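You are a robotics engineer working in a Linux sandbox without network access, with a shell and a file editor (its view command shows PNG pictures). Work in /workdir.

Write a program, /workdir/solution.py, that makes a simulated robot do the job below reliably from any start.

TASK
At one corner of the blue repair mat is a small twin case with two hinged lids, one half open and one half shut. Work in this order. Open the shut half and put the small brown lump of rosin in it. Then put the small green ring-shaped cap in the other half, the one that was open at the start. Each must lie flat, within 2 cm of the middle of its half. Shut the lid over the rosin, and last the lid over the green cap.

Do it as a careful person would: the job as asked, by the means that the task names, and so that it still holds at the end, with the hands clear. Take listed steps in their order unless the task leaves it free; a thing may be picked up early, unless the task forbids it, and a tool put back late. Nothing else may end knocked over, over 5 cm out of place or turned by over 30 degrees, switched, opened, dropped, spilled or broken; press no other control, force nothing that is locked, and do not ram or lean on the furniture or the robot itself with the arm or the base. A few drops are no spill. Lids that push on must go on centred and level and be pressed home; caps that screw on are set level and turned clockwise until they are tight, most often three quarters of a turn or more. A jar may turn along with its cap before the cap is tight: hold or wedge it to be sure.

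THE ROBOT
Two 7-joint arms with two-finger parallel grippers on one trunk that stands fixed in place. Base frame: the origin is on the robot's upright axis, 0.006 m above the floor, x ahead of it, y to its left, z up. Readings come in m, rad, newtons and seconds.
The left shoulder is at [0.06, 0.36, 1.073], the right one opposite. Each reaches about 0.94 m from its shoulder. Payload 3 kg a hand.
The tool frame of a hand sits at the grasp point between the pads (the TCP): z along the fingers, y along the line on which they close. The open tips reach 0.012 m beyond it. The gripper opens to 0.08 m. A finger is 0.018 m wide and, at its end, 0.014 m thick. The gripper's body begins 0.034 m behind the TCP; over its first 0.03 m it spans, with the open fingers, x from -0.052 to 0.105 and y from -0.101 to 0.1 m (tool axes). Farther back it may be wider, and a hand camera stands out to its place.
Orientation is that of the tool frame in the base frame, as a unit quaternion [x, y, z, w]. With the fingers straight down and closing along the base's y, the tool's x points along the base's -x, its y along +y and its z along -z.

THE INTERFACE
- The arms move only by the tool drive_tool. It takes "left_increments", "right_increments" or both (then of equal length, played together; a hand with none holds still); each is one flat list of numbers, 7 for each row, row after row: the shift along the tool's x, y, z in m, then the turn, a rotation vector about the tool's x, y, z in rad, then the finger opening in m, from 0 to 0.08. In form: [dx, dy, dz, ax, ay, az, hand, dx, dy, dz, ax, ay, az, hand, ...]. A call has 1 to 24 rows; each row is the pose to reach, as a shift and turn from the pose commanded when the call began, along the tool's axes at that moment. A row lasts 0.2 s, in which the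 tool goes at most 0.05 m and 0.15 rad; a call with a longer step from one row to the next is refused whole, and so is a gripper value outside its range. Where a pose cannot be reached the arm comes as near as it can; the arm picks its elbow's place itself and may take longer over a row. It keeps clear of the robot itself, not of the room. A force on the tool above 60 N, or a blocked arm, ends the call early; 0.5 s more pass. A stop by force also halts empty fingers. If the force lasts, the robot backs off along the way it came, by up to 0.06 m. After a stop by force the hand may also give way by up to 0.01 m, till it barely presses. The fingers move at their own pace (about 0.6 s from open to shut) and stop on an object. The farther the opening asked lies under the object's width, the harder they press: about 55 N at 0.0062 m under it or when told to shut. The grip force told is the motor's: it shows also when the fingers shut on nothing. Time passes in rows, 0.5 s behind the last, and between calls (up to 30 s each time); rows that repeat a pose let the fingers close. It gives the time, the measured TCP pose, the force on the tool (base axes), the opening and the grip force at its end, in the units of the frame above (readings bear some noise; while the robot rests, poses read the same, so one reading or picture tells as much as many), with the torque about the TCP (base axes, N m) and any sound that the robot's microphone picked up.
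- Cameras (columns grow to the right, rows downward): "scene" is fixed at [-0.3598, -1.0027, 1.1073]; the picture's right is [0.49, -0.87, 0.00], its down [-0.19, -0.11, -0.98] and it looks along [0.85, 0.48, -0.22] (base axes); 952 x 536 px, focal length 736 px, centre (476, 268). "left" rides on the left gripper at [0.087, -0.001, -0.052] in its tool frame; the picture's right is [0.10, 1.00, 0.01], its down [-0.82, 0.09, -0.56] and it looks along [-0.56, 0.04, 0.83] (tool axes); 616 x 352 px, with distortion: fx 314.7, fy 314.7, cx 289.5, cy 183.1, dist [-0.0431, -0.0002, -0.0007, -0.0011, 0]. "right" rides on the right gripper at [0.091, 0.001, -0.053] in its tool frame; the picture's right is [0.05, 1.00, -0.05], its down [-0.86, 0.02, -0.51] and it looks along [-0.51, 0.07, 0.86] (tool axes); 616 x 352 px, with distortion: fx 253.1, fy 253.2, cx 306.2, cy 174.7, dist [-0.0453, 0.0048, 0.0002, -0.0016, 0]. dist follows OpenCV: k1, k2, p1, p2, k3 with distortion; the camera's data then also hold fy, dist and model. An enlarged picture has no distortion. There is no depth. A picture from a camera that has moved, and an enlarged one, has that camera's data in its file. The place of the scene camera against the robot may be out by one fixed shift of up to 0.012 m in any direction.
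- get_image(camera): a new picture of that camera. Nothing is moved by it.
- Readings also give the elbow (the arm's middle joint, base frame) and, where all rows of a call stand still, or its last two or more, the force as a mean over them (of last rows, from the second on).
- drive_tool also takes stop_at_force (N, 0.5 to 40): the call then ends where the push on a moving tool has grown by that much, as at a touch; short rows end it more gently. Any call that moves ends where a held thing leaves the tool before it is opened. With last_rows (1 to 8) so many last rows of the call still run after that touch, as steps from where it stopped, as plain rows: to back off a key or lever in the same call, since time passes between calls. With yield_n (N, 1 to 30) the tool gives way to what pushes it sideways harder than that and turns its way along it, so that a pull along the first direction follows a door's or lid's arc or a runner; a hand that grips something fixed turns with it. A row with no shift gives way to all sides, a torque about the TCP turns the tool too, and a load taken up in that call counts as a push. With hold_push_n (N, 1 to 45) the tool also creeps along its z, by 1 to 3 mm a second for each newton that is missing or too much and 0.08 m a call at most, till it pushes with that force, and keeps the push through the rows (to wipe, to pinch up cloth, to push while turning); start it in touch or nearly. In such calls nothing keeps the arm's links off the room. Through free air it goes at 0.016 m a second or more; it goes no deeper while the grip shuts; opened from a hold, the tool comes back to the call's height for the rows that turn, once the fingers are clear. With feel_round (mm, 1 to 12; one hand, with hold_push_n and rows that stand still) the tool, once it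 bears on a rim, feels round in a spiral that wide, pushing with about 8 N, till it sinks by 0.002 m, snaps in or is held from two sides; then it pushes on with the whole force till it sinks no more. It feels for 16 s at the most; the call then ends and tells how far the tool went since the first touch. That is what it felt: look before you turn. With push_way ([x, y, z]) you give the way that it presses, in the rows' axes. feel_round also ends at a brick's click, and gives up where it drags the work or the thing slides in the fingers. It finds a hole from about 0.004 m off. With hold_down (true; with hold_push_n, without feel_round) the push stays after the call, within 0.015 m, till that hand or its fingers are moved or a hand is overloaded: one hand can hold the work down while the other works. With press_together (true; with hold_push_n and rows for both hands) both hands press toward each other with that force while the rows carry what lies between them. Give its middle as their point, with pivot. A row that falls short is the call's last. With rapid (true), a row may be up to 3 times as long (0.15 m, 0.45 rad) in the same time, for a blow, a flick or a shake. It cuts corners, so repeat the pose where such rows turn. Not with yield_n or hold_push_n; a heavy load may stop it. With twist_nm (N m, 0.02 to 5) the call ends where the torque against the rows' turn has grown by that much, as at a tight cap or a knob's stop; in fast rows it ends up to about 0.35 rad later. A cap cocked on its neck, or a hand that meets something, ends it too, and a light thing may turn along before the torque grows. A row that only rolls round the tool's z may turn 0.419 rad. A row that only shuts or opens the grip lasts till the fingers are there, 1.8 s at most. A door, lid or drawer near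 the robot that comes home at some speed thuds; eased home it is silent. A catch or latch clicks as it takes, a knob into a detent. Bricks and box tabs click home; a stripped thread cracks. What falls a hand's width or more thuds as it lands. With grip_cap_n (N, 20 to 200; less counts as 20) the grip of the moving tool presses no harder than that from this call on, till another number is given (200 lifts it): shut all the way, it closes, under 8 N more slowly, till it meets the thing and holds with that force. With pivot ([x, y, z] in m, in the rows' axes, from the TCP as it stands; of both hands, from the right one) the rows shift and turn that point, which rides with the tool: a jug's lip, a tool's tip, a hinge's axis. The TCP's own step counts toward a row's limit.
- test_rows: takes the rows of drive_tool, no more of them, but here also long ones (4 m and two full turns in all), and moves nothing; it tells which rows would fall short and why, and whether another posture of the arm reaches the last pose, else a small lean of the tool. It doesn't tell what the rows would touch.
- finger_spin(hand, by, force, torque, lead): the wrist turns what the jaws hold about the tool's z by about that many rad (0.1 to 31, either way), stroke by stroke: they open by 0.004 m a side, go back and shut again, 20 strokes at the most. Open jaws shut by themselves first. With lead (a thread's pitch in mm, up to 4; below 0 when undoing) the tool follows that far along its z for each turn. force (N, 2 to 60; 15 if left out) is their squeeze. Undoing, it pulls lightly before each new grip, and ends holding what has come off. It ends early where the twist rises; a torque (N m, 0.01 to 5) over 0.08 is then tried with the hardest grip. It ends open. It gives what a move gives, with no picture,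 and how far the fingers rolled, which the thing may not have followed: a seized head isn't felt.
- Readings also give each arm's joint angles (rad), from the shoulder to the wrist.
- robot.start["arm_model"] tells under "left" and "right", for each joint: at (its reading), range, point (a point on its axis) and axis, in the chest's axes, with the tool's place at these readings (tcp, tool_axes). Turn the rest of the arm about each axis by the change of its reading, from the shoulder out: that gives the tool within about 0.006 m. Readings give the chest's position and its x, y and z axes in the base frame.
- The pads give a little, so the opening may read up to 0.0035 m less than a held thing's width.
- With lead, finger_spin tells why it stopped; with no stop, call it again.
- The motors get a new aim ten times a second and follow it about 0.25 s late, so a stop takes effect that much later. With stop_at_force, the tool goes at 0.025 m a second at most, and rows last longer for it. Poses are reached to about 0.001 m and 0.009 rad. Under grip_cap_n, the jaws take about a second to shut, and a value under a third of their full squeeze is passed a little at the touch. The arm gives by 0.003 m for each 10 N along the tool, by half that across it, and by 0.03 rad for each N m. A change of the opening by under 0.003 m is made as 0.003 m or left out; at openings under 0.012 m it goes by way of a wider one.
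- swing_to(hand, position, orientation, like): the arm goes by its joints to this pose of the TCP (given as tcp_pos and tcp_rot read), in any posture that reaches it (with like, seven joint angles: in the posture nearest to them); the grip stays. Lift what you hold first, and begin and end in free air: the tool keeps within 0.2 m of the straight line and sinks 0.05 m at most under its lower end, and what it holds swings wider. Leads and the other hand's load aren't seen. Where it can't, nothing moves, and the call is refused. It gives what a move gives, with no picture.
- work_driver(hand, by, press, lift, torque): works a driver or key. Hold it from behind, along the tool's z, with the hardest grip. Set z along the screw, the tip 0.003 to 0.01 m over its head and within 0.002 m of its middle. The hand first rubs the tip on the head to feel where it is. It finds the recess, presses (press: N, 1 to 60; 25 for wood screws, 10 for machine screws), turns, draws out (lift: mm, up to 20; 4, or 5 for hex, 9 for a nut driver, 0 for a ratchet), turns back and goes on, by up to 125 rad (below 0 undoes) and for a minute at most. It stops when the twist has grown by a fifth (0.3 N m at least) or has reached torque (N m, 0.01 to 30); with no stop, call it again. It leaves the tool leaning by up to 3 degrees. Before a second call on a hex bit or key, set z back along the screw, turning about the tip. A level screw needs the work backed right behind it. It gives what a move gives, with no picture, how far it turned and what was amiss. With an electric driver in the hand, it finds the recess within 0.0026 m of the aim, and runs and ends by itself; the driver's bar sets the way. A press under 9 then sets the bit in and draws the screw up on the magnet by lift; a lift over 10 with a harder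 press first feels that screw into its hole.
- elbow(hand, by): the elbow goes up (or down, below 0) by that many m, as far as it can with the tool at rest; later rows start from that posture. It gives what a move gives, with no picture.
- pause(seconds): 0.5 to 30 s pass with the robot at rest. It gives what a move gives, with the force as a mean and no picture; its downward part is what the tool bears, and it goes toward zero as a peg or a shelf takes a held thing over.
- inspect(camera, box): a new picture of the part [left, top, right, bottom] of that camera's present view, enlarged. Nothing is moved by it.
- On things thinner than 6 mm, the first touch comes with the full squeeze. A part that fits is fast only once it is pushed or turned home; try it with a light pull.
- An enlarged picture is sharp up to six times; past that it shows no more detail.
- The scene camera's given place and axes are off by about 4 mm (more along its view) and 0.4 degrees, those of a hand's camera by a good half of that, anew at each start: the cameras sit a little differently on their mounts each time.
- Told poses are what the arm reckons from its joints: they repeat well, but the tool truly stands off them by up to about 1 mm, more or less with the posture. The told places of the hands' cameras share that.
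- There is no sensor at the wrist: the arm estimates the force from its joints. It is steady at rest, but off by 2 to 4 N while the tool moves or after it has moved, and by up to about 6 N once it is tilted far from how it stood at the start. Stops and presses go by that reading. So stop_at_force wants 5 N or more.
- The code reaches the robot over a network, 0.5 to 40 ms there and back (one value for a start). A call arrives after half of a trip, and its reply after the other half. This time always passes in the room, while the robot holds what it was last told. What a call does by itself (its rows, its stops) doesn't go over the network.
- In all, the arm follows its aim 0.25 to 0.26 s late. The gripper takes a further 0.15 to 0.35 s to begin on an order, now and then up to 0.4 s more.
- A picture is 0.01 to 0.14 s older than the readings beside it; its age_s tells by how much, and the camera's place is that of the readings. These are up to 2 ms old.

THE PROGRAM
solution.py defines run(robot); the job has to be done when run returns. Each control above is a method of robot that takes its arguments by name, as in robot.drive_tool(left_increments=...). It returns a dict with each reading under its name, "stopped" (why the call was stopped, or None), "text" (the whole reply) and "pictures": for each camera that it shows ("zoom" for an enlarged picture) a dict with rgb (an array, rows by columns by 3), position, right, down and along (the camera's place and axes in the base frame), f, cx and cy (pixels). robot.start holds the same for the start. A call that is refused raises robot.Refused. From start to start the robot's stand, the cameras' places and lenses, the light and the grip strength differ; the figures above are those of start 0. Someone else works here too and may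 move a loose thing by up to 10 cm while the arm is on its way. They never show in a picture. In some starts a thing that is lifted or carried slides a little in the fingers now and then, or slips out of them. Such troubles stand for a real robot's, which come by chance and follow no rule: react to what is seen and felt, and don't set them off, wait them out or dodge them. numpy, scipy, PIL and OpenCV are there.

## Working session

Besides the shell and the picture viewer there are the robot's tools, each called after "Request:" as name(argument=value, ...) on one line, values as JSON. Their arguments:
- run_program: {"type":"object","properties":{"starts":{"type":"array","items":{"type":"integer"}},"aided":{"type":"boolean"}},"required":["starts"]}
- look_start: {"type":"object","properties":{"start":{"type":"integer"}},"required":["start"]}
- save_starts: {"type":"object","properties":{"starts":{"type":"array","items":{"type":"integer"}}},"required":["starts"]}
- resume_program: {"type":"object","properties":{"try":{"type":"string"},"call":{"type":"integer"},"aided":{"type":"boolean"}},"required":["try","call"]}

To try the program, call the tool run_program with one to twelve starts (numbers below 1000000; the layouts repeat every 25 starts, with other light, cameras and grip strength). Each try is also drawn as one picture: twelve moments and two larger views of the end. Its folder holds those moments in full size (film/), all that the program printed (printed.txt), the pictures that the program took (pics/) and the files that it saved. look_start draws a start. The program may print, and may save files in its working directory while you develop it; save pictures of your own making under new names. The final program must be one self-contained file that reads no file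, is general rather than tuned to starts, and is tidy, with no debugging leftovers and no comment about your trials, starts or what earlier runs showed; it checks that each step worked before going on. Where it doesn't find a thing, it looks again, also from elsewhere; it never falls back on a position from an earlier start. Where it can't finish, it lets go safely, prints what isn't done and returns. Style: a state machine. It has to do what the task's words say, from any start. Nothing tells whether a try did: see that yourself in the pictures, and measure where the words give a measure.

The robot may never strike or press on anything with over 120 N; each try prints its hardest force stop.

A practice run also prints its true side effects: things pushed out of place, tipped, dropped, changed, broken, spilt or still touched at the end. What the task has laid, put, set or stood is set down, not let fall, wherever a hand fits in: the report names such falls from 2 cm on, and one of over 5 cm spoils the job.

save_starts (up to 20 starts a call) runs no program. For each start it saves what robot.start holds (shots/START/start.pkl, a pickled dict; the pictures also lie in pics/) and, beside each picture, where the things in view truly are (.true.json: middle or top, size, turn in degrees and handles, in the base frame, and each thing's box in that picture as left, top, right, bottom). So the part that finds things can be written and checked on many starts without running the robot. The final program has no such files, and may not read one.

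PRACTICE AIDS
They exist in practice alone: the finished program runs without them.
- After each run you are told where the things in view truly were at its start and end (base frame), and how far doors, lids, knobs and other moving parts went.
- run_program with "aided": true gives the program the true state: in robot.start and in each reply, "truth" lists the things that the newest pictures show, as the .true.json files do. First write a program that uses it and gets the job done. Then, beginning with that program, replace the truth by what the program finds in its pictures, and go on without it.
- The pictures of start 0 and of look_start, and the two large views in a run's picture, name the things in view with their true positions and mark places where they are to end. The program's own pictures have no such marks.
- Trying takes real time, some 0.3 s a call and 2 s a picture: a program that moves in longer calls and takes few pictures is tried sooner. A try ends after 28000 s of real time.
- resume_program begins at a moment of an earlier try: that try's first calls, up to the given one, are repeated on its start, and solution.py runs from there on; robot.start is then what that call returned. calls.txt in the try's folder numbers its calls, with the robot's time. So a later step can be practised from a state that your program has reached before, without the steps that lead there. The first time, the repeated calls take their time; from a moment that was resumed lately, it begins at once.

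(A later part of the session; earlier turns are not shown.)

```bash
cd /workdir && ls && wc -l src/*.py && python3 dev/sm.py runs/014_start* && cat src/a_head.py src/b_vision.py
```

```text
__pycache__
dev
lg
m1.png
m2.png
m_right.png
m_scene.png
mk.sh
pics
runs
shots
solution.py
src
start0
tr.py
   35 src/a_head.py
  168 src/b_vision.py
  236 src/c_fit.py
  249 src/d_arm.py
  525 src/e_job.py
 1213 total
014_start12 survey pry <w 6.0/6.2> lift lift push <n None/110.0> search pick carry search pick search pick carry swing press <w 0.0/0.0> swing <w 1.0/0.0> <n 14.5/14.6> press <w 0.0/0.0> <n 0.5/-0.0> withdr | M [1.2] g 60 press 13c 19c mat [0. 0.]
014_start13 survey pry <w 7.0/7.8> lift lift push search pick carry search pick carry swing <w 11.5/12.9> press <w 0.0/0.0> swing <w 0.0/0.0> press <w 0.0/0.0> <n 1.0/-0.0> withdr | M [1.1] g 40 press 17c 17c mat [-1.  0.]
014_start2 survey pry <w 12.0/12.1> lift push search pick search search pick carry search pick carry swing <w 13.5/14.7> press <w 0.5/0.0> swing <w 0.0/0.0> press <w 0.0/0.0> <n 0.5/-0.0> withdr | M [1.4] g 68 press 17c 13c mat [-1.  0.]
014_start26 survey pry <w 5.5/5.3> lift lift push search pick carry search pick carry swing <w 11.0/11.3> press <w 0.0/0.0> swing <w 0.0/0.0> <n 13.0/12.4> press <w 0.5/0.0> <n 1.0/-0.0> withdr | M [1.0] g 54 press 0c 1c mat [-1.  0.]
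014_start31 survey pry <w 8.5/9.2> lift lift lift push search pick carry search pick carry swing press <w 0.5/-0.0> swing <w 0.5/-0.0> <n 12.5/12.3> press <w 0.0/-0.0> <n 0.5/-0.0> withdr | M [1.0] g 62 press 4c 5c mat [-1. -1.]
014_start8 survey pry <w 4.5/4.6> lift lift push search pick carry search pick carry swing press <w 0.0/-0.0> swing <w 0.0/-0.0> <n 13.5/13.3> press <w 0.0/-0.0> <n 0.5/-0.0> withdr | M [1.9] g 60 press 37c 28c mat [-2. -0.]
"""Puts the rosin and the green cap into the twin case on the repair mat and shuts both lids.

Places on the bench are given in the case frame: its origin lies on the hinge line between
the two halves, at the height of the case's rim; x runs from the lids' tabs to their hinges,
y along the hinges towards the narrow half, z up. All lengths are in metres.
"""
import collections
import copy
import itertools
from typing import NamedTuple

import cv2
import numpy as np
from scipy.optimize import least_squares, minimize
from scipy.spatial.transform import Rotation

MM = 0.001
UP = np.array([0.0, 0.0, 1.0])


def mm(*values):
    return np.array(values, float) * MM


def unit(v):
    return np.asarray(v, float) / np.linalg.norm(v)


def turn(rotvec):
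    return cv2.Rodrigues(np.asarray(rotvec, float))[0]


def rotvec_of(matrix):
    return Rotation.from_matrix(matrix).as_rotvec()


# ---------------------------------------------------------------- the shapes of the work

TABLE_Z, FLOOR_Z, TRAY_Z, RIM_Z, LID_Z = mm(-9.5, -5.8, -2.8, 0.0, 2.2)
LID_LENGTH, TAB_RADIUS = mm(46.5, 5.7)
HINGE = mm(0, 0, 0.8)
CASE_MIDDLE = mm(-35, -5, 0)
MAT_OUTLINE = mm([0, 68], [-300, 68], [-300, -382], [0, -382], [0, -283], [-80, -283],
                 [-94, -271], [-94, -60], [0, -60])
TRAYS = (mm(-83.5, -48.1, -60.6, -9.0), mm(-83.5, -48.1, -7.8, 40.2))
BOX_FRONT, BOX_BACK = mm(-47.5, -2.1)
WALL = 2.0 * MM


class Half(NamedTuple):
    """One half of the case, with the y of its two outer sides."""
    name: str
    right: float
    left: float

    @property
    def middle(self):
        return np.array([(BOX_FRONT + BOX_BACK) / 2, (self.right + self.left) / 2, FLOOR_Z])

    @property
    def inside(self):
        """The length and width between its walls."""
        return np.array([BOX_BACK - BOX_FRONT, self.left - self.right]) - 2 * WALL


WIDE = Half("wide half", *mm(-57.7, 3.8))
NARROW = Half("narrow half", *mm(5.4, 47.3))


class Frame:
    """A level frame, given in the robot's base frame."""

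    def __init__(self, x, y, z, yaw):
        self.origin = np.array([x, y, z])
        self.yaw = yaw
        self.axes = turn(UP * yaw)

    def to_base(self, points):
        return self.origin + np.asarray(points) @ self.axes.T

    def from_base(self, points):
        return (np.asarray(points) - self.origin) @ self.axes

    def moved(self, x, y, z, yaw=0.0):
        return Frame(*self.to_base([x, y, z]), self.yaw + yaw)


# ---------------------------------------------------------------- seeing

class View:
    """A picture with its camera. Pixel coordinates count from the first pixel's middle."""

    def __init__(self, picture):
        self.rgb = np.ascontiguousarray(picture["rgb"], dtype=np.uint8)
        self.position = np.array(picture["position"], float)
        self.axes = np.array([picture["right"], picture["down"], picture["along"]], float).T
        self.focal = np.array([picture["f"], picture.get("fy", picture["f"])], float)
        self.centre = np.array([picture["cx"], picture["cy"]], float) - 0.5
        self.lens = np.array(picture.get("dist", np.zeros(5)), float)
        self.size = np.array(self.rgb.shape[1::-1])

    def remounted(self, mount):
        """The same view with the camera shifted and turned on its bracket."""
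        view = copy.copy(self)
        view.position = self.position + self.axes @ mount[:3]
        view.axes = self.axes @ turn(mount[3:])
        return view

    def scale_at(self, point):
        """Pixels per metre at a point in the base frame."""
        return self.focal[0] / max((point - self.position) @ self.axes[:, 2], 0.03)

    def project(self, points):
        """Pixels of points in the base frame, and whether the picture covers them."""
        local = (points - self.position) @ self.axes
        depth = np.maximum(local[..., 2], 0.01)
        x, y = local[..., 0] / depth, local[..., 1] / depth
        k1, k2, p1, p2, k3 = self.lens
        r2 = np.minimum(x * x + y * y, 4.0)
        gain = 1 + r2 * (k1 + r2 * (k2 + r2 * k3))
        bent = np.stack([x * gain + 2 * p1 * x * y + p2 * (r2 + 2 * x * x),
                         y * gain + 2 * p2 * x * y + p1 * (r2 + 2 * y * y)], -1)
        pixels = bent * self.focal + self.centre
        covered = (depth > 0.01) & (r2 < 4.0) & np.all((pixels >= 0) & (pixels <= self.size - 1), -1)
        return pixels, covered

    def sample(self, image, points):
        """Values of an image of this view at a two-dimensional array of points."""
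        pixels, covered = self.project(points)
        return sample(image, pixels), covered


def sample(image, pixels):
    grid = np.clip(pixels, -1e4, 1e4).astype(np.float32)
    return cv2.remap(image, grid, None, cv2.INTER_LINEAR, borderMode=cv2.BORDER_REPLICATE)


def level_grid(xs, ys, z):
    x, y = np.meshgrid(xs, ys, indexing="ij")
    return np.stack([x, y, np.full_like(x, z)], -1)


def is_blue(rgb, least_saturation=90):
    hue, saturation, value = cv2.split(cv2.cvtColor(rgb, cv2.COLOR_RGB2HSV))
    return (hue > 86) & (hue < 115) & (saturation > least_saturation) & (value > 45)


def is_wood(rgb):
    hue, saturation, value = cv2.split(cv2.cvtColor(rgb, cv2.COLOR_RGB2HSV))
    return (hue > 6) & (hue < 34) & (saturation > 60) & (value > 70)


def mat_template(step):
    """Points on and round the mat, and for each how much it belongs to the mat (0 to 1)."""
    low, high = MAT_OUTLINE.min(0) - 0.06, MAT_OUTLINE.max(0) + 0.06
    points = level_grid(np.arange(low[0], high[0], step), np.arange(low[1], high[1], step), FLOOR_Z)
    outline = MAT_OUTLINE.astype(np.float32)
    depth = [cv2.pointPolygonTest(outline, (float(x), float(y)), True) for x, y, _ in points.reshape(-1, 3)]
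    return points, np.clip(np.reshape(depth, points.shape[:2]) / step + 0.5, 0, 1).astype(np.float32)


def mat_evidence(rgb):
    """Per pixel, the evidence for 'on the mat' and for 'beside it'. Clutter tells little."""
    blue, wood = is_blue(rgb, 150), is_wood(rgb)
    evidence = np.stack([1.2 * blue - 0.8 * wood - 0.2, 0.3 * wood - 1.0 * blue], -1)
    return cv2.GaussianBlur(evidence.astype(np.float32), (0, 0), 1.5)


def find_mat(views):
    """The case frame, to about a centimetre, from the mat's outline; None if it is not seen."""
    layers = [(view, mat_evidence(view.rgb)) for view in views]

    def evidence_at(points):
        samples = [view.sample(evidence, points) for view, evidence in layers]
        return sum(values * covered[..., None] for values, covered in samples)

    step, half = 0.012, 110
    points, inside = mat_template(step)
    weights = np.stack([inside, 1 - inside], -1)
    span = np.arange(-half, half) * step
    guesses = []
    for z in np.arange(0.6, 0.96, 0.025):
        plan = evidence_at(level_grid(span, span, z))
        for degrees in range(-180, 180, 6):
            turned = cv2.warpAffine(plan, cv2.getRotationMatrix2D((half, half), -degrees, 1), plan.shape[:2])
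            _, score, _, (column, row) = cv2.minMaxLoc(cv2.matchTemplate(turned, weights, cv2.TM_CCORR))
            yaw = np.radians(degrees)
            origin = turn(UP * yaw) @ (np.array([span[row], span[column], z]) - points[0, 0])
            guesses.append((score, np.append(origin, yaw)))
    points, inside = mat_template(0.004)
    weights = np.stack([inside, 1 - inside], -1)

    def misfit(pose):
        return -float(np.sum(evidence_at(Frame(*pose).to_base(points)) * weights))

    fits = []
    for _, pose in sorted(guesses, key=lambda guess: -guess[0])[:3]:
        simplex = pose + np.vstack([np.zeros(4), np.diag([0.012, 0.012, 0.012, 0.04])])
        fits.append(minimize(misfit, pose, method="Nelder-Mead",
                             options={"initial_simplex": simplex, "xatol": 3e-4, "fatol": 1.0}))
    best = min(fits, key=lambda fit: fit.fun)
    return Frame(*best.x) if -best.fun > 0.3 * inside.sum() else None
```

```bash
cd /workdir && cat src/c_fit.py
```

```text
def edge(start, end, z):
    """Rows of point and direction along an edge that has a bright top face on its left."""
    start, end = np.append(start, z), np.append(end, z)
    length = np.linalg.norm(end - start)
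    along = (end - start) / length
    points = start + np.arange(4 * MM, length - 3 * MM, 2.5 * MM)[:, None] * along
    return np.hstack([points, np.tile(along, (len(points), 1))])


def outline(x0, x1, y0, y1, z, hole=False):
    corners = [(x0, y0), (x1, y0), (x1, y1), (x0, y1)][::-1 if hole else 1]
    return np.vstack([edge(corners[i - 1], corners[i], z) for i in range(4)])


def rim(x0, x1, y0, y1, z):
    return np.vstack([outline(x0, x1, y0, y1, z), outline(x0 + WALL, x1 - WALL, y0 + WALL, y1 - WALL, z, True)])


def case_edges(lid_angles):
    """The edges of the case, of the trays before it and of the mat round it."""
    parts = [rim(*tray, TRAY_Z) for tray in TRAYS]
    for half, angle in lid_angles.items():
        if angle < 1:
            parts.append(outline(-LID_LENGTH, 0.0, half.right, half.left, LID_Z))
        elif angle < 25:
            parts.append(edge([0.0, half.right], [0.0, half.left], LID_Z))
        elif angle > 80:
            parts.append(rim(BOX_FRONT, BOX_BACK, half.right, half.left, RIM_Z))
    nook = MAT_OUTLINE[-2]
    parts.append(edge(MAT_OUTLINE[0], MAT_OUTLINE[0] - mm(90, 0), FLOOR_Z))
    parts.append(edge(nook - mm(0, 40), nook, FLOOR_Z))
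    return np.vstack(parts)


def edge_strength(view, pixels_per_mm):
    """The picture's gradient of blue, levelled so that strong edges do not outvote weak ones."""
    blue = np.maximum(view.rgb @ np.array([-0.5, 0.5, 0.5], np.float32), 0)
    blue = cv2.GaussianBlur(np.log(blue + 25), (0, 0), 0.3 * pixels_per_mm)
    gradient = np.stack(np.gradient(blue)[::-1], -1) * pixels_per_mm
    return (gradient / (np.linalg.norm(gradient, axis=-1, keepdims=True) + 0.13)).astype(np.float32)


def edges_in_picture(view, frame, edges):
    """Pixels and normals of the edges in the picture, and which of them it covers."""
    points, directions = edges[..., :3], edges[..., 3:]
    pixels, covered = view.project(frame.to_base(points))
    along = view.project(frame.to_base(points + directions * MM))[0] - pixels
    across = along[..., ::-1] * [1, -1]
    return pixels, across / (np.linalg.norm(across, axis=-1, keepdims=True) + 1e-9), covered


def slide_edges(view, frame, edges, strength, scale, doubt):
    """The frame, within doubt of the given one, whose edges lie best on those of the picture."""
    reach = int(doubt * scale)
    padded = cv2.copyMakeBorder(strength, reach, reach + 1, reach, reach + 1, cv2.BORDER_CONSTANT)
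    middle = frame.to_base(CASE_MIDDLE)
    ray = unit(middle - view.position)
    best_score, best = -np.inf, frame
    for depth, yaw in itertools.product(np.arange(-doubt, doubt + MM, 2 * MM), (-0.015, 0.0, 0.015)):
        trial = Frame(*(frame.origin + ray * depth), frame.yaw + yaw)
        pixels, across, covered = edges_in_picture(view, trial, edges)
        score = np.zeros((2 * reach + 1, 2 * reach + 1), np.float32)
        for (column, row), (nx, ny) in zip(np.rint(pixels[covered]).astype(int), across[covered].tolist()):
            window = padded[row:row + 2 * reach + 1, column:column + 2 * reach + 1]
            score += window[..., 0] * nx + window[..., 1] * ny
        _, peak, _, place = cv2.minMaxLoc(score)
        if peak > best_score:
            distance = (middle + ray * depth - view.position) @ view.axes[:, 2]
            shift = view.axes[:, :2] @ ((np.array(place) - reach) * distance / view.focal)
            best_score, best = peak, Frame(*(trial.origin + shift), trial.yaw)
    return best


class EdgeMatch:
    """The places in one picture at which the edges of the case are seen."""

    def __init__(self, view, frame, edges, doubt):
        self.view = view
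        scale = view.scale_at(frame.to_base(CASE_MIDDLE))
        strength = edge_strength(view, scale * MM)
        frame = slide_edges(view, frame, edges, strength, scale, doubt)
        for window in mm(1.4, 0.9, 0.6):
            pixels, across, covered = edges_in_picture(view, frame, edges)
            offsets = np.linspace(-window, window, 41) * scale
            probes = pixels[:, None] + offsets[None, :, None] * across[:, None]
            profile = np.sum(sample(strength, probes) * across[:, None], -1)
            peak = profile.argmax(1)
            found = covered & (profile.max(1) > 0.25) & (peak > 0) & (peak < 40)
            self.points, self.across = edges[found, :3], across[found]
            self.pixels = probes[np.arange(len(peak)), peak][found]
            self.share = found.sum() / len(edges)
            if self.share < 0.1:
                break
            step = least_squares(lambda s, f=frame: self.errors(f.moved(*s), np.zeros(6)), np.zeros(4),
                                 loss="soft_l1", f_scale=0.5, x_scale=MM).x
            frame = frame.moved(*step)
        self.frame = frame

    def at_height(self, height):
        """The case frame that fits this picture, given the height of the rim."""
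        rise = height - self.frame.origin[2]
        fit = least_squares(lambda s: self.errors(self.frame.moved(s[0], s[1], rise, s[2]), np.zeros(6)),
                            np.zeros(3), loss="soft_l1", f_scale=0.5, x_scale=MM)
        return self.frame.moved(fit.x[0], fit.x[1], rise, fit.x[2])

    def errors(self, frame, mount):
        pixels, _ = self.view.remounted(mount).project(frame.to_base(self.points))
        return np.sum((pixels - self.pixels) * self.across, 1)


def fit_case(matches, height=None):
    """The case frame and the camera's offset on its bracket that explain several pictures."""
    frame = matches[0].frame
    spread = np.array([0.003, 0.003, 0.004, 0.005, 0.005, 0.005])

    def errors(x):
        moved = frame.moved(*x[:4])
        felt = 0.0 if height is None else (moved.origin[2] - height) / (0.01 * MM)
        seen = np.concatenate([match.errors(moved, x[4:]) for match in matches])
        return np.concatenate([seen / (1 + (seen / 0.5) ** 2) ** 0.25, 2 * x[4:] / spread, [felt]])

    x = least_squares(errors, np.zeros(10), x_scale=MM).x
    return frame.moved(*x[:4]), x[4:]


def lid_point(radius, degrees, y, above=0.0):
    """A point on a lid that stands open by so many degrees, in the case frame."""
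    return HINGE + turn([0.0, np.radians(degrees), 0.0]) @ ([-radius, y, above] - HINGE)


def lid_angle(view, frame, half):
    """How many degrees a lid stands open; None where it is not made out.

    At the right angle its outline shows, its face is plain blue, and so much of the rim is
    seen as it leaves free. Angles at which the camera would see it edge on tell nothing.
    """
    frame = frame.moved(*HINGE)
    camera = frame.from_base(view.position)
    angles = np.arange(0.0, 112.0, 0.5)
    angles = angles[np.abs(angles - np.degrees(np.arctan2(camera[2], -camera[0]))) > 7]
    hinged = np.array([turn([0.0, np.radians(angle), 0.0]).T for angle in angles])
    strength = edge_strength(view, view.scale_at(frame.to_base(half.middle)) * MM)

    def contrast(edges):
        pixels, across, covered = edges_in_picture(view, frame, edges)
        return covered * np.sum(sample(strength, pixels) * across, -1)

    border = outline(-LID_LENGTH, 0.0, half.right, half.left, LID_Z - HINGE[2])
    border = border[(border[:, 0] < -12 * MM) & (np.abs(border[:, 1] - half.middle[1]) > TAB_RADIUS)]
    outlined = contrast((border.reshape(-1, 3) @ hinged).reshape(len(angles), -1, 6))
    outlined[angles > 20] = np.abs(outlined[angles > 20])

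    face = level_grid(np.linspace(2 * MM - LID_LENGTH, -3 * MM, 30), np.linspace(half.right + 2 * MM, half.left - 2 * MM, 30), MM)
    pixels, _ = view.project(frame.to_base(face.reshape(-1, 3) @ hinged))
    marred = np.sum(sample(strength, pixels) ** 2, -1) + sample(np.float32(~is_blue(view.rgb)), pixels)

    mouth = outline(BOX_FRONT + WALL, BOX_BACK - WALL, half.right + WALL, half.left - WALL, RIM_Z - HINGE[2], hole=True)
    points, eye = mouth[:, :3] @ hinged.transpose(0, 2, 1), (hinged @ camera)[:, None]
    x, y, _ = np.moveaxis(points + (eye - points) * points[..., 2:] / (points - eye)[..., 2:], -1, 0)
    hidden = (eye[..., 2] > 0) & (x > -LID_LENGTH) & (y > half.right) & (y < half.left)

    score = outlined.mean(1) - marred.mean(1) + np.mean(~hidden * (contrast(mouth[None]) - 0.2), 1)
    return angles[score.argmax()] if score.max() > 0.36 else None


class Item(NamedTuple):
    """A thing to put away: its range of hue (0 to 180), its rough size and its half."""
    name: str
    hues: tuple
    length: float
    width: float
    height: float
    half: Half


ROSIN = Item("rosin", (2, 30), *mm(17.3, 13.0, 6.2), WIDE)
CAP = Item("green cap", (35, 84), *mm(15.0, 15.0, 4.0), NARROW)


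class Sighting(NamedTuple):
    """Where an item lies in the case frame, with the points of other things near it."""
    centre: np.ndarray
    heading: float
    misfit: float
    clutter: np.ndarray


def blobs_of(mask):
    """The patches of a mask, each with its convex hull."""
    mask = cv2.morphologyEx(mask.astype(np.uint8), cv2.MORPH_OPEN, np.ones((3, 3), np.uint8))
    contours, tree = cv2.findContours(mask, cv2.RETR_CCOMP, cv2.CHAIN_APPROX_SIMPLE)
    return [(contour, cv2.convexHull(contour)) for i, contour in enumerate(contours) if tree[0, i, 3] < 0]


def find_item(view, frame, item, low, high):
    """The patches between two corners on the bench that are like the item, the likeliest first.

    A place counts where the item's colour shows both near its foot and near its top, which
    gives its true outline from any slant. On wood, the rosin stands out by being darker.
    """
    step = 0.5 * MM
    grid = level_grid(np.arange(low[0], high[0], step), np.arange(low[1], high[1], step), FLOOR_Z + item.height / 2)
    smooth = cv2.GaussianBlur(view.rgb, (0, 0), 0.7)
    tinted = True
    for rise in (-0.3, 0.3, 0.0):
        rgb, covered = view.sample(smooth, frame.to_base(grid + UP * rise * item.height))
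        hue, saturation, value = cv2.split(cv2.cvtColor(rgb, cv2.COLOR_RGB2HSV))
        tinted &= covered & (hue >= item.hues[0]) & (hue <= item.hues[1]) & (saturation > 35) & (value > 15)
    blue, wood = is_blue(rgb), is_wood(rgb)
    near_wood = cv2.blur(np.float32(wood * value), (81, 81)) / (cv2.blur(np.float32(wood), (81, 81)) + 1e-3)
    disc = cv2.getStructuringElement(cv2.MORPH_ELLIPSE, (7, 7))
    sightings = []
    for mask in (tinted, *(tinted & (value < share * near_wood) for share in (0.92, 0.84, 0.76))):
        for contour, hull in blobs_of(mask):
            area = cv2.contourArea(contour) * step ** 2
            if not 0.25 < area / (item.length * item.width) < 1.8:
                continue
            blob = cv2.fillConvexPoly(np.zeros_like(value), hull, 1)
            points = grid[blob > 0]
            centre = points.mean(0)
            variances, directions = np.linalg.eigh(np.cov(points[:, :2].T))
            width, length = 4 * np.sqrt(variances)
            near = cv2.dilate(blob, disc, iterations=2) > 0
            ring = (cv2.dilate(blob, disc, iterations=4) > 0) & ~near
            misfit = (abs(np.log(length / item.length)) + abs(np.log(width / item.width))
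                      + 3 * (1 - area / (cv2.contourArea(hull) * step ** 2)) + 0.25 * (1 - blue[ring].mean()))
            clutter = grid[covered & ~blue & ~wood & ~near][::4]
            clutter = clutter[np.linalg.norm(clutter - centre, axis=1) < 0.045]
            heading = np.degrees(np.arctan2(directions[1, 1], directions[0, 1]))
            sightings.append(Sighting(centre, heading, misfit, clutter))
    distinct = []
    for seen in sorted(sightings, key=lambda seen: seen.misfit):
        if seen.misfit < 1.3 and all(np.linalg.norm(seen.centre - other.centre) > 8 * MM for other in distinct):
            distinct.append(seen)
    return distinct
```

```bash
cd /workdir && cat src/d_arm.py
```

```text
# ---------------------------------------------------------------- planning

TIP = 12 * MM
FINGER_HALF_WIDTH = 9 * MM
FINGER_THICKNESS = 14 * MM
ROW_STEP, ROW_TURN, MAX_ROWS = 0.04, 0.13, 24
LEAST_ELBOW_BEND = 0.74
WANTED_ROOM, LEAST_ROOM = 20 * MM, 2 * MM

# Keep-out boxes round the mat in the case frame: low corner, high corner, room wanted.
TALL_THINGS = np.array([
    mm(-310, 113, -800, 600, 135, 1500, 20),     # glass pane
    mm(-274, 78, -800, -222, 135, 1500, 20),     # near post
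    mm(138, 66, -10, 190, 135, 1500, 20),        # far post
    mm(-222, 78, -10, -129, 120, 160, 15),       # bottle
    mm(-215, 70, -10, -136, 120, 160, 15),       # its belly
    mm(-205, 70, -10, -145, 120, 185, 20),       # its cap
    mm(-90, -800, -10, 300, -305, 125, 20),      # laptop and flux bottle
    mm(110, -800, -10, 330, -340, 340, 20),      # laptop screen
])
BENCH = mm(-310, -1200, -800, 600, 135, 4, 8)


class Trouble(Exception):
    """A step cannot be done."""


class Pose(NamedTuple):
    position: np.ndarray
    axes: np.ndarray

    def raised(self, height):
        return Pose(self.position + UP * height, self.axes)

    def turned_about(self, point, rotvec):
        rotation = turn(rotvec)
        return Pose(point + rotation @ (self.position - point), rotation @ self.axes)


def attitude(yaw, ahead=0.0, aside=0.0):
    """Tool axes with the fingers down, turned by yaw, then pointed along x and y (degrees)."""
    return turn(np.radians([aside, -ahead, 0.0])) @ turn(UP * np.radians(yaw)) @ np.diag([-1.0, 1.0, -1.0])


def between(start, end, step=ROW_STEP, angle=ROW_TURN):
    """Evenly spaced poses after start, up to end."""
    shift, spin = end.position - start.position, rotvec_of(start.axes.T @ end.axes)
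    count = int(max(1, np.ceil(np.linalg.norm(shift) / step), np.ceil(np.linalg.norm(spin) / angle)))
    return [Pose(start.position + shift * k, start.axes @ turn(spin * k)) for k in np.arange(1, count + 1) / count]


def through(start, poses, step=ROW_STEP, angle=ROW_TURN):
    return [pose for a, b in zip([start, *poses], poses) for pose in between(a, b, step, angle)]


def lid_boxes(half, degrees):
    """Keep-out lines along an open lid's upper edge and tab."""
    middle = half.middle[1]
    lines = [(LID_LENGTH, half.right, half.left), (LID_LENGTH + 4.5 * MM, middle - 3 * MM, middle + 3 * MM)]
    return np.array([[*lid_point(radius, degrees, y0), *lid_point(radius, degrees, y1), 4 * MM]
                     for radius, y0, y1 in lines])


def hand_balls(inward, camera_position, camera_along):
    """Balls (x, y, z, radius) in the tool frame that fill the hand; the last two are the fingers."""
    balls = [(x, y, -40, 6) for x in (-13, -4, 4, 13) for y in np.linspace(-96, 96, 31)]
    balls += [(x, y, z, 20) for x, z in ((-6, -62), (6, -62), (-12, -84), (12, -84)) for y in np.linspace(-84, 84, 7)]
    balls += [(-40, y, z, 14) for y in (-8, 8) for z in (-62, -84)]
    balls += [(0, 0, z, 50) for z in (-135, -175, -215, -250)]
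    balls += [(-42, -42 * inward, -128, 32), (0, 92 * inward, -105, 15), (58, 0, -84, 14)]
    balls += [(*(camera_position / MM - 14 * camera_along), 22), (0, -30, -12, 28), (0, 30, -12, 28)]
    return np.array(balls) * MM


class Chain:
    """Kinematics and bulk of one arm."""

    def __init__(self, start, side, eye):
        model = start["arm_model"][side]
        chest, axes = np.array(start["chest position"]), np.array(start["chest axes"])
        self.zero = np.array(model["at"])
        self.low, self.high = np.array(model["range"]).T + [[0.06], [-0.06]]
        self.low[3] = LEAST_ELBOW_BEND
        self.points = chest + np.array(model["point"]) @ axes
        self.axes = np.array([unit(axis) for axis in np.array(model["axis"]) @ axes])
        self.tool = Pose(chest + np.array(model["tcp"]) @ axes,
                         Rotation.from_matrix((np.array(model["tool_axes"]) @ axes).T).as_matrix())
        self.inward = 1 if side == "right" else -1
        self.hand = hand_balls(self.inward, eye.position, eye.axes[:, 2])

    def place(self, joints):
        """The tool's pose, and a point and the direction of each joint's axis."""
        rotation, shift = np.eye(3), np.zeros(3)
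        points, axes = np.empty((7, 3)), np.empty((7, 3))
        for i, angle in enumerate(joints - self.zero):
            points[i], axes[i] = rotation @ self.points[i] + shift, rotation @ self.axes[i]
            rotation = rotation @ turn(self.axes[i] * angle)
            shift = points[i] - rotation @ self.points[i]
        return Pose(rotation @ self.tool.position + shift, rotation @ self.tool.axes), points, axes

    def follow(self, joints, goal):
        """The nearest joint angles that give a nearby pose; None where it is out of reach."""
        low, high = np.minimum(self.low, joints - 0.02), np.maximum(self.high, joints + 0.02)
        for _ in range(6):
            pose, points, axes = self.place(joints)
            error = np.append(goal.position - pose.position, cv2.Rodrigues(goal.axes @ pose.axes.T)[0])
            if np.abs(error).max() < 3e-4:
                return joints if np.all((joints > low) & (joints < high)) else None
            jacobian = np.hstack([np.cross(axes, pose.position - points), axes]).T
            joints = joints + jacobian.T @ np.linalg.solve(jacobian @ jacobian.T + 1e-6 * np.eye(6), error)
        return None

    def swivelled(self, joints):
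        """Postures that hold the tool where it is, with the elbow swung to either side."""
        pose, postures = self.place(joints)[0], [joints]
        for nudge in (-0.12, 0.12):
            posture = joints
            for _ in range(5):
                posture = self.follow(posture + nudge * np.array([-0.7, 0, 1, 0, -0.7, 0, 0]), pose)
                if posture is None:
                    break
                postures.append(posture)
        return postures

    def balls(self, joints):
        pose, points, axes = self.place(joints)
        shoulder, elbow, wrist = points[0], points[3], points[4]
        upper, bulge = unit(points[2] - shoulder), axes[5] * self.inward
        back = axes[4] * np.sign(axes[4] @ (elbow - wrist))
        arm = [(shoulder + upper * d, 0.065) for d in (0.1, 0.18, 0.26)]
        arm += [(elbow + axes[3] * d, 0.068) for d in (-0.045, 0.045)]
        arm += [(wrist + back * d + bulge * b, radius) for d, b, radius in (
            (0, 0, 0.058), (0, 0.08, 0.058), (0.06, 0.085, 0.045), (0.12, 0.075, 0.04),
            (0.18, 0.04, 0.058), (0.24, 0, 0.062), (0.31, 0, 0.062))]
        hand = np.column_stack([pose.position + self.hand[:, :3] @ pose.axes.T, self.hand[:, 3]])
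        return np.vstack([[[*centre, radius] for centre, radius in arm], hand])


def room_left(balls, frame, boxes):
    """For each box, its distance from the arm. The fingers count for the tall things only."""
    centres = frame.from_base(balls[:, :3])[:, None]
    outside = np.maximum(np.maximum(boxes[:, :3] - centres, centres - boxes[:, 3:6]), 0.0)
    room = np.linalg.norm(outside, axis=2) - balls[:, 3:]
    room[-2:, len(TALL_THINGS):] = np.inf
    return room.min(axis=0)


def gap_between(balls, others):
    distance = np.linalg.norm(balls[:, None, :3] - others[:, :3], axis=2)
    return np.min(distance - balls[:, 3:] - others[:, 3])


# ---------------------------------------------------------------- moving

class Arm:
    """One arm: its newest readings, the pose and opening it was last told, and its moves."""

    def __init__(self, robot, side):
        self.robot, self.side = robot, side
        self.clicked = False
        self.read(robot.start)
        self.aim, self.opening = self.pose, self.width
        self.start_view = View(robot.start["pictures"][side])
        self.eye = Pose((self.start_view.position - self.pose.position) @ self.pose.axes,
                        self.pose.axes.T @ self.start_view.axes)
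        self.chain = Chain(robot.start, side, self.eye)

    def read(self, reply):
        side = self.side
        self.pose = Pose(np.array(reply[side + "_tcp_pos"]), Rotation.from_quat(reply[side + "_tcp_rot"]).as_matrix())
        self.joints = np.array(reply[side + "_joint angles"])
        self.force = np.array(reply[side + "_ft_force"])
        self.torque = np.array(reply[side + "_ft_torque"])
        self.width = reply[side + "_gripper_width"]
        self.clicked |= "click" in reply["text"]

    def play(self, poses, opening=None, **options):
        """Drives through the poses, one a row. Returns why it stopped early, or None."""
        if opening is not None:
            self.opening = opening
        for first in range(0, len(poses), MAX_ROWS):
            part, (origin, axes) = poses[first:first + MAX_ROWS], self.aim
            rows = [[*((pose.position - origin) @ axes), *rotvec_of(axes.T @ pose.axes), np.clip(self.opening, 0, 0.08)]
                    for pose in part]
            reply = self.robot.drive_tool(**{self.side + "_increments": np.ravel(rows).tolist()}, **options)
            self.read(reply)
            if reply["stopped"]:
                self.aim = self.pose
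                return reply["stopped"]
            self.aim = part[-1]
        return None

    def move(self, *poses, step=ROW_STEP, angle=ROW_TURN, rest=0, **options):
        rows = through(self.aim, poses, step, angle)
        return self.play(rows + rows[-1:] * rest, **options)

    def travel(self, *poses, **options):
        """A move that begins in free air, where the arm stands as it was told."""
        self.aim = self.pose
        return self.move(*poses, **options)

    def take_posture(self, joints):
        """Swings the elbow round to the given joint angles, if the robot allows it."""
        if np.abs(joints - self.joints).max() > 0.1:
            try:
                self.read(self.robot.swing_to(hand=self.side, position=self.pose.position.tolist(), like=joints.tolist(),
                                              orientation=Rotation.from_matrix(self.pose.axes).as_quat().tolist()))
            except self.robot.Refused:
                return
            self.aim = self.pose

    def set_fingers(self, opening, **options):
        return self.play([self.aim], opening, **options)

    def look(self, points=None):
        """A picture from the hand's camera, enlarged to the part that holds the given points."""
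        if points is None:
            return View(self.robot.get_image(camera=self.side)["pictures"][self.side])
        view = copy.copy(self.start_view)
        view.position = self.pose.position + self.pose.axes @ self.eye.position
        view.axes = self.pose.axes @ self.eye.axes
        pixels = np.clip(view.project(points)[0], 0, view.size)
        size = view.size * np.clip(np.max(np.ptp(pixels, axis=0) / view.size), 1 / 6, 0.95)
        corner = np.clip((pixels.min(0) + pixels.max(0) - size) / 2, 0, view.size - size)
        box = [int(value) for value in (*corner, *(corner + size))]
        return View(self.robot.inspect(camera=self.side, box=box)["pictures"]["zoom"])

    def rehearse(self, poses, frame, lids=(), joints=None):
        """How far a path eats into the room wanted round things, and the joints at its end.

        The first is infinite where the path is out of reach or would touch something.
        """
        joints = self.joints if joints is None else joints
        boxes = np.vstack([TALL_THINGS, BENCH, *lids])
        at_start = room_left(self.chain.balls(joints), frame, boxes)
        least, wanted = np.minimum(LEAST_ROOM, at_start - MM), np.minimum(boxes[:, 6], at_start)
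        worst = 0.0
        for pose in through(self.chain.place(joints)[0], poses, 0.03, 0.2):
            joints = self.chain.follow(joints, pose)
            if joints is None:
                return np.inf, None
            room = room_left(self.chain.balls(joints), frame, boxes)
            if np.any(room < least):
                return np.inf, None
            wanted = np.clip(room, wanted, boxes[:, 6])
            worst = max(worst, np.max(wanted - room))
        return worst, joints
```

```bash
cd /workdir && sed -n 1,270p src/e_job.py
```

```text
# ---------------------------------------------------------------- the job

LEANS = [(ahead, aside) for ahead in range(0, 29, 4) for aside in range(0, 33, 4) if np.hypot(ahead, aside) < 37]
TRAVEL_Z = 64 * MM
CARRY_Z = 11 * MM
GENTLE_GRIP, FULL_GRIP = 20, 200
TOUCH_FORCE, PRESS_LIMIT = 6, 52
AJAR, LOW, STEEP, UPRIGHT, WIDE_OPEN = 5.0, 30.0, 60.0, 94.0, 106.0

# Where the hand's camera stands, and the hand's yaw in degrees, for each kind of look.
SURVEY = ((mm(-110, -100, 175), 45), (mm(-20, -100, 135), 105), (mm(-135, -35, 135), 0))
CASE_VIEWS = ((mm(-20, -105, 140), 100), (mm(-110, -90, 150), 50), (mm(-60, -120, 135), 80))
SEARCH_VIEWS = ((mm(-170, -160, 190), 90), (mm(-70, -150, 175), 90), (mm(-170, -280, 220), 90),
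                (mm(-260, -110, 200), 20))


def tip_extent(axes, opening, direction):
    """How far the two fingertips' end faces reach from their middle along a direction."""
    along = np.abs(np.asarray(direction, float) @ axes)
    return FINGER_HALF_WIDTH * along[0] + (opening / 2 + FINGER_THICKNESS) * along[1]


def box_corners(low, high):
    return np.array(list(itertools.product(*zip(low, high))))


def lies_in_place(item, seen):
    """Whether an item lies near the middle of its half, too far from the walls to lean on one."""
    offset = np.abs(seen.centre - item.half.middle)[:2]
    return np.linalg.norm(offset) < 15 * MM and np.all(offset < (item.half.inside - item.length) / 2 + 1.5 * MM)


class Job:
    """The state machine. Each state does one step, checks it and returns the next state."""

    def __init__(self, robot):
        self.robot = robot
        self.arms = [Arm(robot, "right"), Arm(robot, "left")]
        self.arm = None
        self.frame = None
        self.mount = np.zeros(6)
        self.matches = []
        self.angles = {WIDE: 0.0, NARROW: 100.0}
        self.item, self.half = ROSIN, WIDE
        self.sighting = None
        self.held_width = None
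        self.visits = collections.Counter()
        self.to_do = ["open the shut half", "put the rosin in", "put the green cap in",
                      "shut the wide half", "shut the narrow half"]

    def run(self):
        state = self.find_bench
        try:
            while state:
                state = state()
        except (Trouble, self.robot.Refused) as trouble:
            print("Stopped:", trouble)
            self.give_up()
        print("Not done: " + "; ".join(self.to_do) if self.to_do else "Done.")

    def attempt(self, what, limit):
        """Counts the tries at one step from 0 and gives up at the limit."""
        self.visits[what] += 1
        if self.visits[what] > limit:
            raise Trouble("could not " + what)
        return self.visits[what] - 1

    def tick_off(self, step):
        if step in self.to_do:
            self.to_do.remove(step)

    # -- poses and paths

    def tips_at(self, point, axes, opening=0.0):
        """The pose that centres the fingertips over a point, with their lowest edge at its height."""
        middle = np.asarray(point) + UP * tip_extent(axes, opening, UP)
        return Pose(self.frame.to_base(middle - TIP * axes[:, 2]), self.frame.axes @ axes)

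    def tips(self):
        """The point that the fingertips are centred over, at the height of their lowest edge."""
        position, axes = self.arm.pose
        return self.frame.from_base(position + TIP * axes[:, 2]) - UP * tip_extent(axes, self.arm.width, UP)

    def left_tip_height(self):
        """The height in the base frame of the pad's lower edge on the hand's +y side."""
        position, axes = self.arm.pose
        return position[2] + axes[2] @ [0.0, self.arm.width / 2, TIP] - 6 * MM * abs(axes[2, 0])

    def at_height(self, pose, height):
        """The pose raised, where need be, so that the open fingertips are at least that high."""
        lowest = self.frame.from_base(pose.position + TIP * pose.axes[:, 2])[2] - tip_extent(pose.axes, 0.08, UP)
        return pose.raised(max(0.0, height - lowest))

    def over_to(self, pose):
        """A path to a pose that passes above the open lids."""
        return [self.at_height(self.arm.pose, TRAVEL_Z), self.at_height(pose, TRAVEL_Z), pose]

    def choose(self, options, what):
        """The best of the options (cost, path, ...) that can be driven, without its cost."""
        lids = [lid_boxes(half, angle) for half, angle in self.angles.items() if angle > 30]
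        best_cost, best = np.inf, None
        for cost, *option in sorted(options, key=lambda option: option[0]):
            if cost >= best_cost:
                break
            cost += 0.5 * self.arm.rehearse(option[0], self.frame, lids)[0] / MM
            if cost < best_cost:
                best_cost, best = cost, option
        if best is None:
            raise Trouble("no clear way to " + what)
        return best

    def drive(self, path, **options):
        """Drives a path through free air and checks that the hand arrived."""
        stopped = self.arm.travel(*path, **options)
        if stopped or np.linalg.norm(self.arm.pose.position - path[-1].position) > 8 * MM:
            raise Trouble(f"the hand did not get where it should ({stopped})")

    def lower(self, depth, **options):
        """Goes down slowly till the hand bears on something. Returns why it stopped, or None."""
        return self.arm.move(self.arm.aim.raised(-depth), step=1.2 * MM, stop_at_force=TOUCH_FORCE, **options)

    # -- looking

    def look(self, low, high):
        return self.arm.look(self.frame.to_base(box_corners(low, high))).remounted(self.mount)

    def go_to_view(self, camera, yaw):
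        """Brings the hand's camera to a place, with the open fingers at the edge of its picture."""
        options = []
        for turned, (ahead, aside) in itertools.product((0, 15, 30, -15), LEANS):
            axes = self.frame.axes @ attitude(yaw + turned, ahead, aside)
            pose = self.at_height(Pose(self.frame.to_base(camera) - axes @ self.arm.eye.position, axes), TRAVEL_Z)
            options.append((0.3 * ahead + 0.8 * aside + 0.1 * abs(turned), self.over_to(pose)))
        self.drive(self.choose(options, "a place to look from")[0], opening=0.08, rest=1)

    def match_case(self, doubt, mount):
        view = self.arm.look(self.frame.to_base(box_corners(mm(-90, -64, 0), mm(4, 60, 0))))
        return EdgeMatch(view.remounted(mount), self.frame, case_edges(self.angles), doubt)

    def look_at_case(self):
        """Looks at the case from the side, follows a shift of the mat and measures both lids."""
        for camera, yaw in CASE_VIEWS:
            self.go_to_view(camera, yaw)
            match = self.match_case(12 * MM, self.mount)
            if match.share > 0.35:
                frame = match.at_height(self.frame.origin[2])
                view = self.look(mm(-55, -62, 0), mm(20, 52, 45))
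                angles = {half: lid_angle(view, frame, half) for half in self.angles}
                if None not in angles.values():
                    self.frame, self.angles = frame, angles
                    return
        raise Trouble("the case and its lids are not made out")

    def look_near(self, centre, reach):
        """Looks closely at a small part of the bench. Returns the item's sighting, or None."""
        low, high = centre - [reach, reach, 0], centre + [reach, reach, 0]
        return next((seen for seen in find_item(self.look(low, high), self.frame, self.item, low, high)
                     if seen.misfit < 0.75), None)

    # -- states: getting ready

    def find_bench(self):
        tries = self.attempt("find the blue mat", 4)
        pictures = self.robot.start["pictures"]
        if tries:
            for arm in self.arms:
                arm.travel(arm.pose.raised(0.04).turned_about(arm.pose.position, UP * 0.25 * tries * (-1) ** tries))
            pictures = {name: self.robot.get_image(camera=name)["pictures"][name] for name in pictures}
        self.frame = find_mat([View(picture) for picture in pictures.values()])
        return self.choose_arm if self.frame else self.find_bench

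    def awkwardness(self, arm, joints):
        """How much the hand has to lean, and the arm to crowd things, to work from a posture."""
        def cost(point, axes):
            return arm.rehearse([self.tips_at(point, axes)], self.frame, joints=joints)[0] / MM

        return (min(lean + cost(mm(-45, 10, 30), attitude(90, lean / 2, lean)) for lean in range(0, 33, 8))
                + min(lean + cost(mm(-42, -27, 10), attitude(0, lean)) for lean in range(0, 25, 6)))

    def choose_arm(self):
        """Takes the arm and posture that suit the case best and moves the other arm away."""
        station = self.tips_at(mm(-110, -90, 110), attitude(30))
        gate = self.tips_at(mm(-330, -120, 280), attitude(15))
        plans = []
        for arm in self.arms:
            level = Pose(np.append(station.position[:2], arm.pose.position[2]), station.axes)
            routes = [(*arm.rehearse(path, self.frame), path) for path in ([station], [level, station], [gate, station])]
            crowding, arrival, path = min(routes, key=lambda route: route[0] / MM + len(route[2]))
            if arrival is not None:
                plans += [(crowding / MM + self.awkwardness(arm, joints) + 6 * np.linalg.norm(joints - arrival),
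                           arm, path, joints) for joints in arm.chain.swivelled(arrival)]
        cost, arm, path, joints = min(plans, key=lambda plan: plan[0], default=(np.inf,) * 4)
        if cost == np.inf:
            raise Trouble("neither arm reaches the case")
        postures = [arm.rehearse([self.tips_at(point, attitude(60))], self.frame, joints=joints)[1]
                    for point in mm([-250, -70, 100], [-250, -190, 100], [-80, -190, 100], [-60, -20, 100])]
        busy = np.vstack([arm.chain.balls(q) for q in [arm.joints, joints, *postures] if q is not None])
        self.park(next(other for other in self.arms if other is not arm), busy)
        self.arm = arm
        self.drive(path)
        arm.take_posture(joints)
        return self.survey_case

    def park(self, idle, busy):
        plans = []
        for back, out, up in itertools.product((0, 0.04, 0.12), (0, 0.1, 0.2, 0.3), (0, 0.1)):
            behind = Pose(idle.pose.position + [-back, 0, up], idle.pose.axes)
            path = [behind, Pose(behind.position + [0, -out * idle.chain.inward, 0], behind.axes)]
            crowding, joints = idle.rehearse(path, self.frame)
            if joints is not None:
                gap = min(gap_between(idle.chain.balls(joints), busy), 0.08)
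                plans.append((2 * crowding - gap + 0.05 * (back + out + up), path))
        if plans:
            idle.travel(*min(plans, key=lambda plan: plan[0])[1])

    def survey_case(self):
        """Measures the case from three sides, which also tells how the camera sits on the hand."""
        tries = self.attempt("make out the case", 3)
        self.matches = []
        for camera, yaw in SURVEY:
            self.go_to_view(camera + UP * 0.02 * tries, yaw)
            match = self.match_case(0.024 + 0.01 * tries, np.zeros(6))
            if match.share > 0.4:
                self.matches.append(match)
                self.frame = match.frame
        if len(self.matches) < 2:
            views = [self.arm.look(), View(self.robot.get_image(camera="scene")["pictures"]["scene"])]
            self.frame = find_mat(views) or self.frame
            return self.survey_case
        self.frame, self.mount = fit_case(self.matches)
        return self.pry_catch

    # -- states: opening

    def pry_catch(self):
        """Frees the lid from its catch, which is stronger than the mat is heavy.

        The hand leans, so that one pad takes the lid's edge and the other the wall of the box
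        below the opposite edge. Leaning on lifts the one and holds the other down.
        """
        self.attempt("free the lid from its catch", 5)
        arm, span = self.arm, WIDE.left - WIDE.right
        opening = span + 6 * MM
        point = np.array([-40 * MM, WIDE.middle[1], 7 * MM])
        options = [(ahead, self.over_to(self.tips_at(point, attitude(0, ahead, 3.5), opening)))
                   for ahead in range(0, 25, 2)]
        path, = self.choose(options, "the shut lid")
        self.drive(path, opening=opening)
        arm.travel(path[-1].raised(-5 * MM))
        if not self.lower(14 * MM):
            return self.survey_case
        rim_height = self.left_tip_height()
        if self.matches:
            self.frame, self.mount = fit_case(self.matches, rim_height)
            self.matches = []
        arm.move(arm.aim.raised(-MM), opening=span - 13 * MM, grip_cap_n=FULL_GRIP, rest=4)
        gripped = arm.aim
        fulcrum = self.frame.to_base([point[0], WIDE.right, -3 * MM])
        for degrees in range(1, 14):
            lean = self.frame.axes[:, 0] * np.radians(degrees)
            stopped = arm.move(gripped.turned_about(fulcrum, lean).raised(-0.6 * MM * degrees))
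            if stopped or arm.width < span - 4 * MM or self.left_tip_height() > rim_height + 3 * MM:
                break
        arm.set_fingers(opening + 4 * MM)
        arm.move(arm.aim.raised(20 * MM))
        self.angles[WIDE] = AJAR
        return self.check_opening

    def check_opening(self):
```

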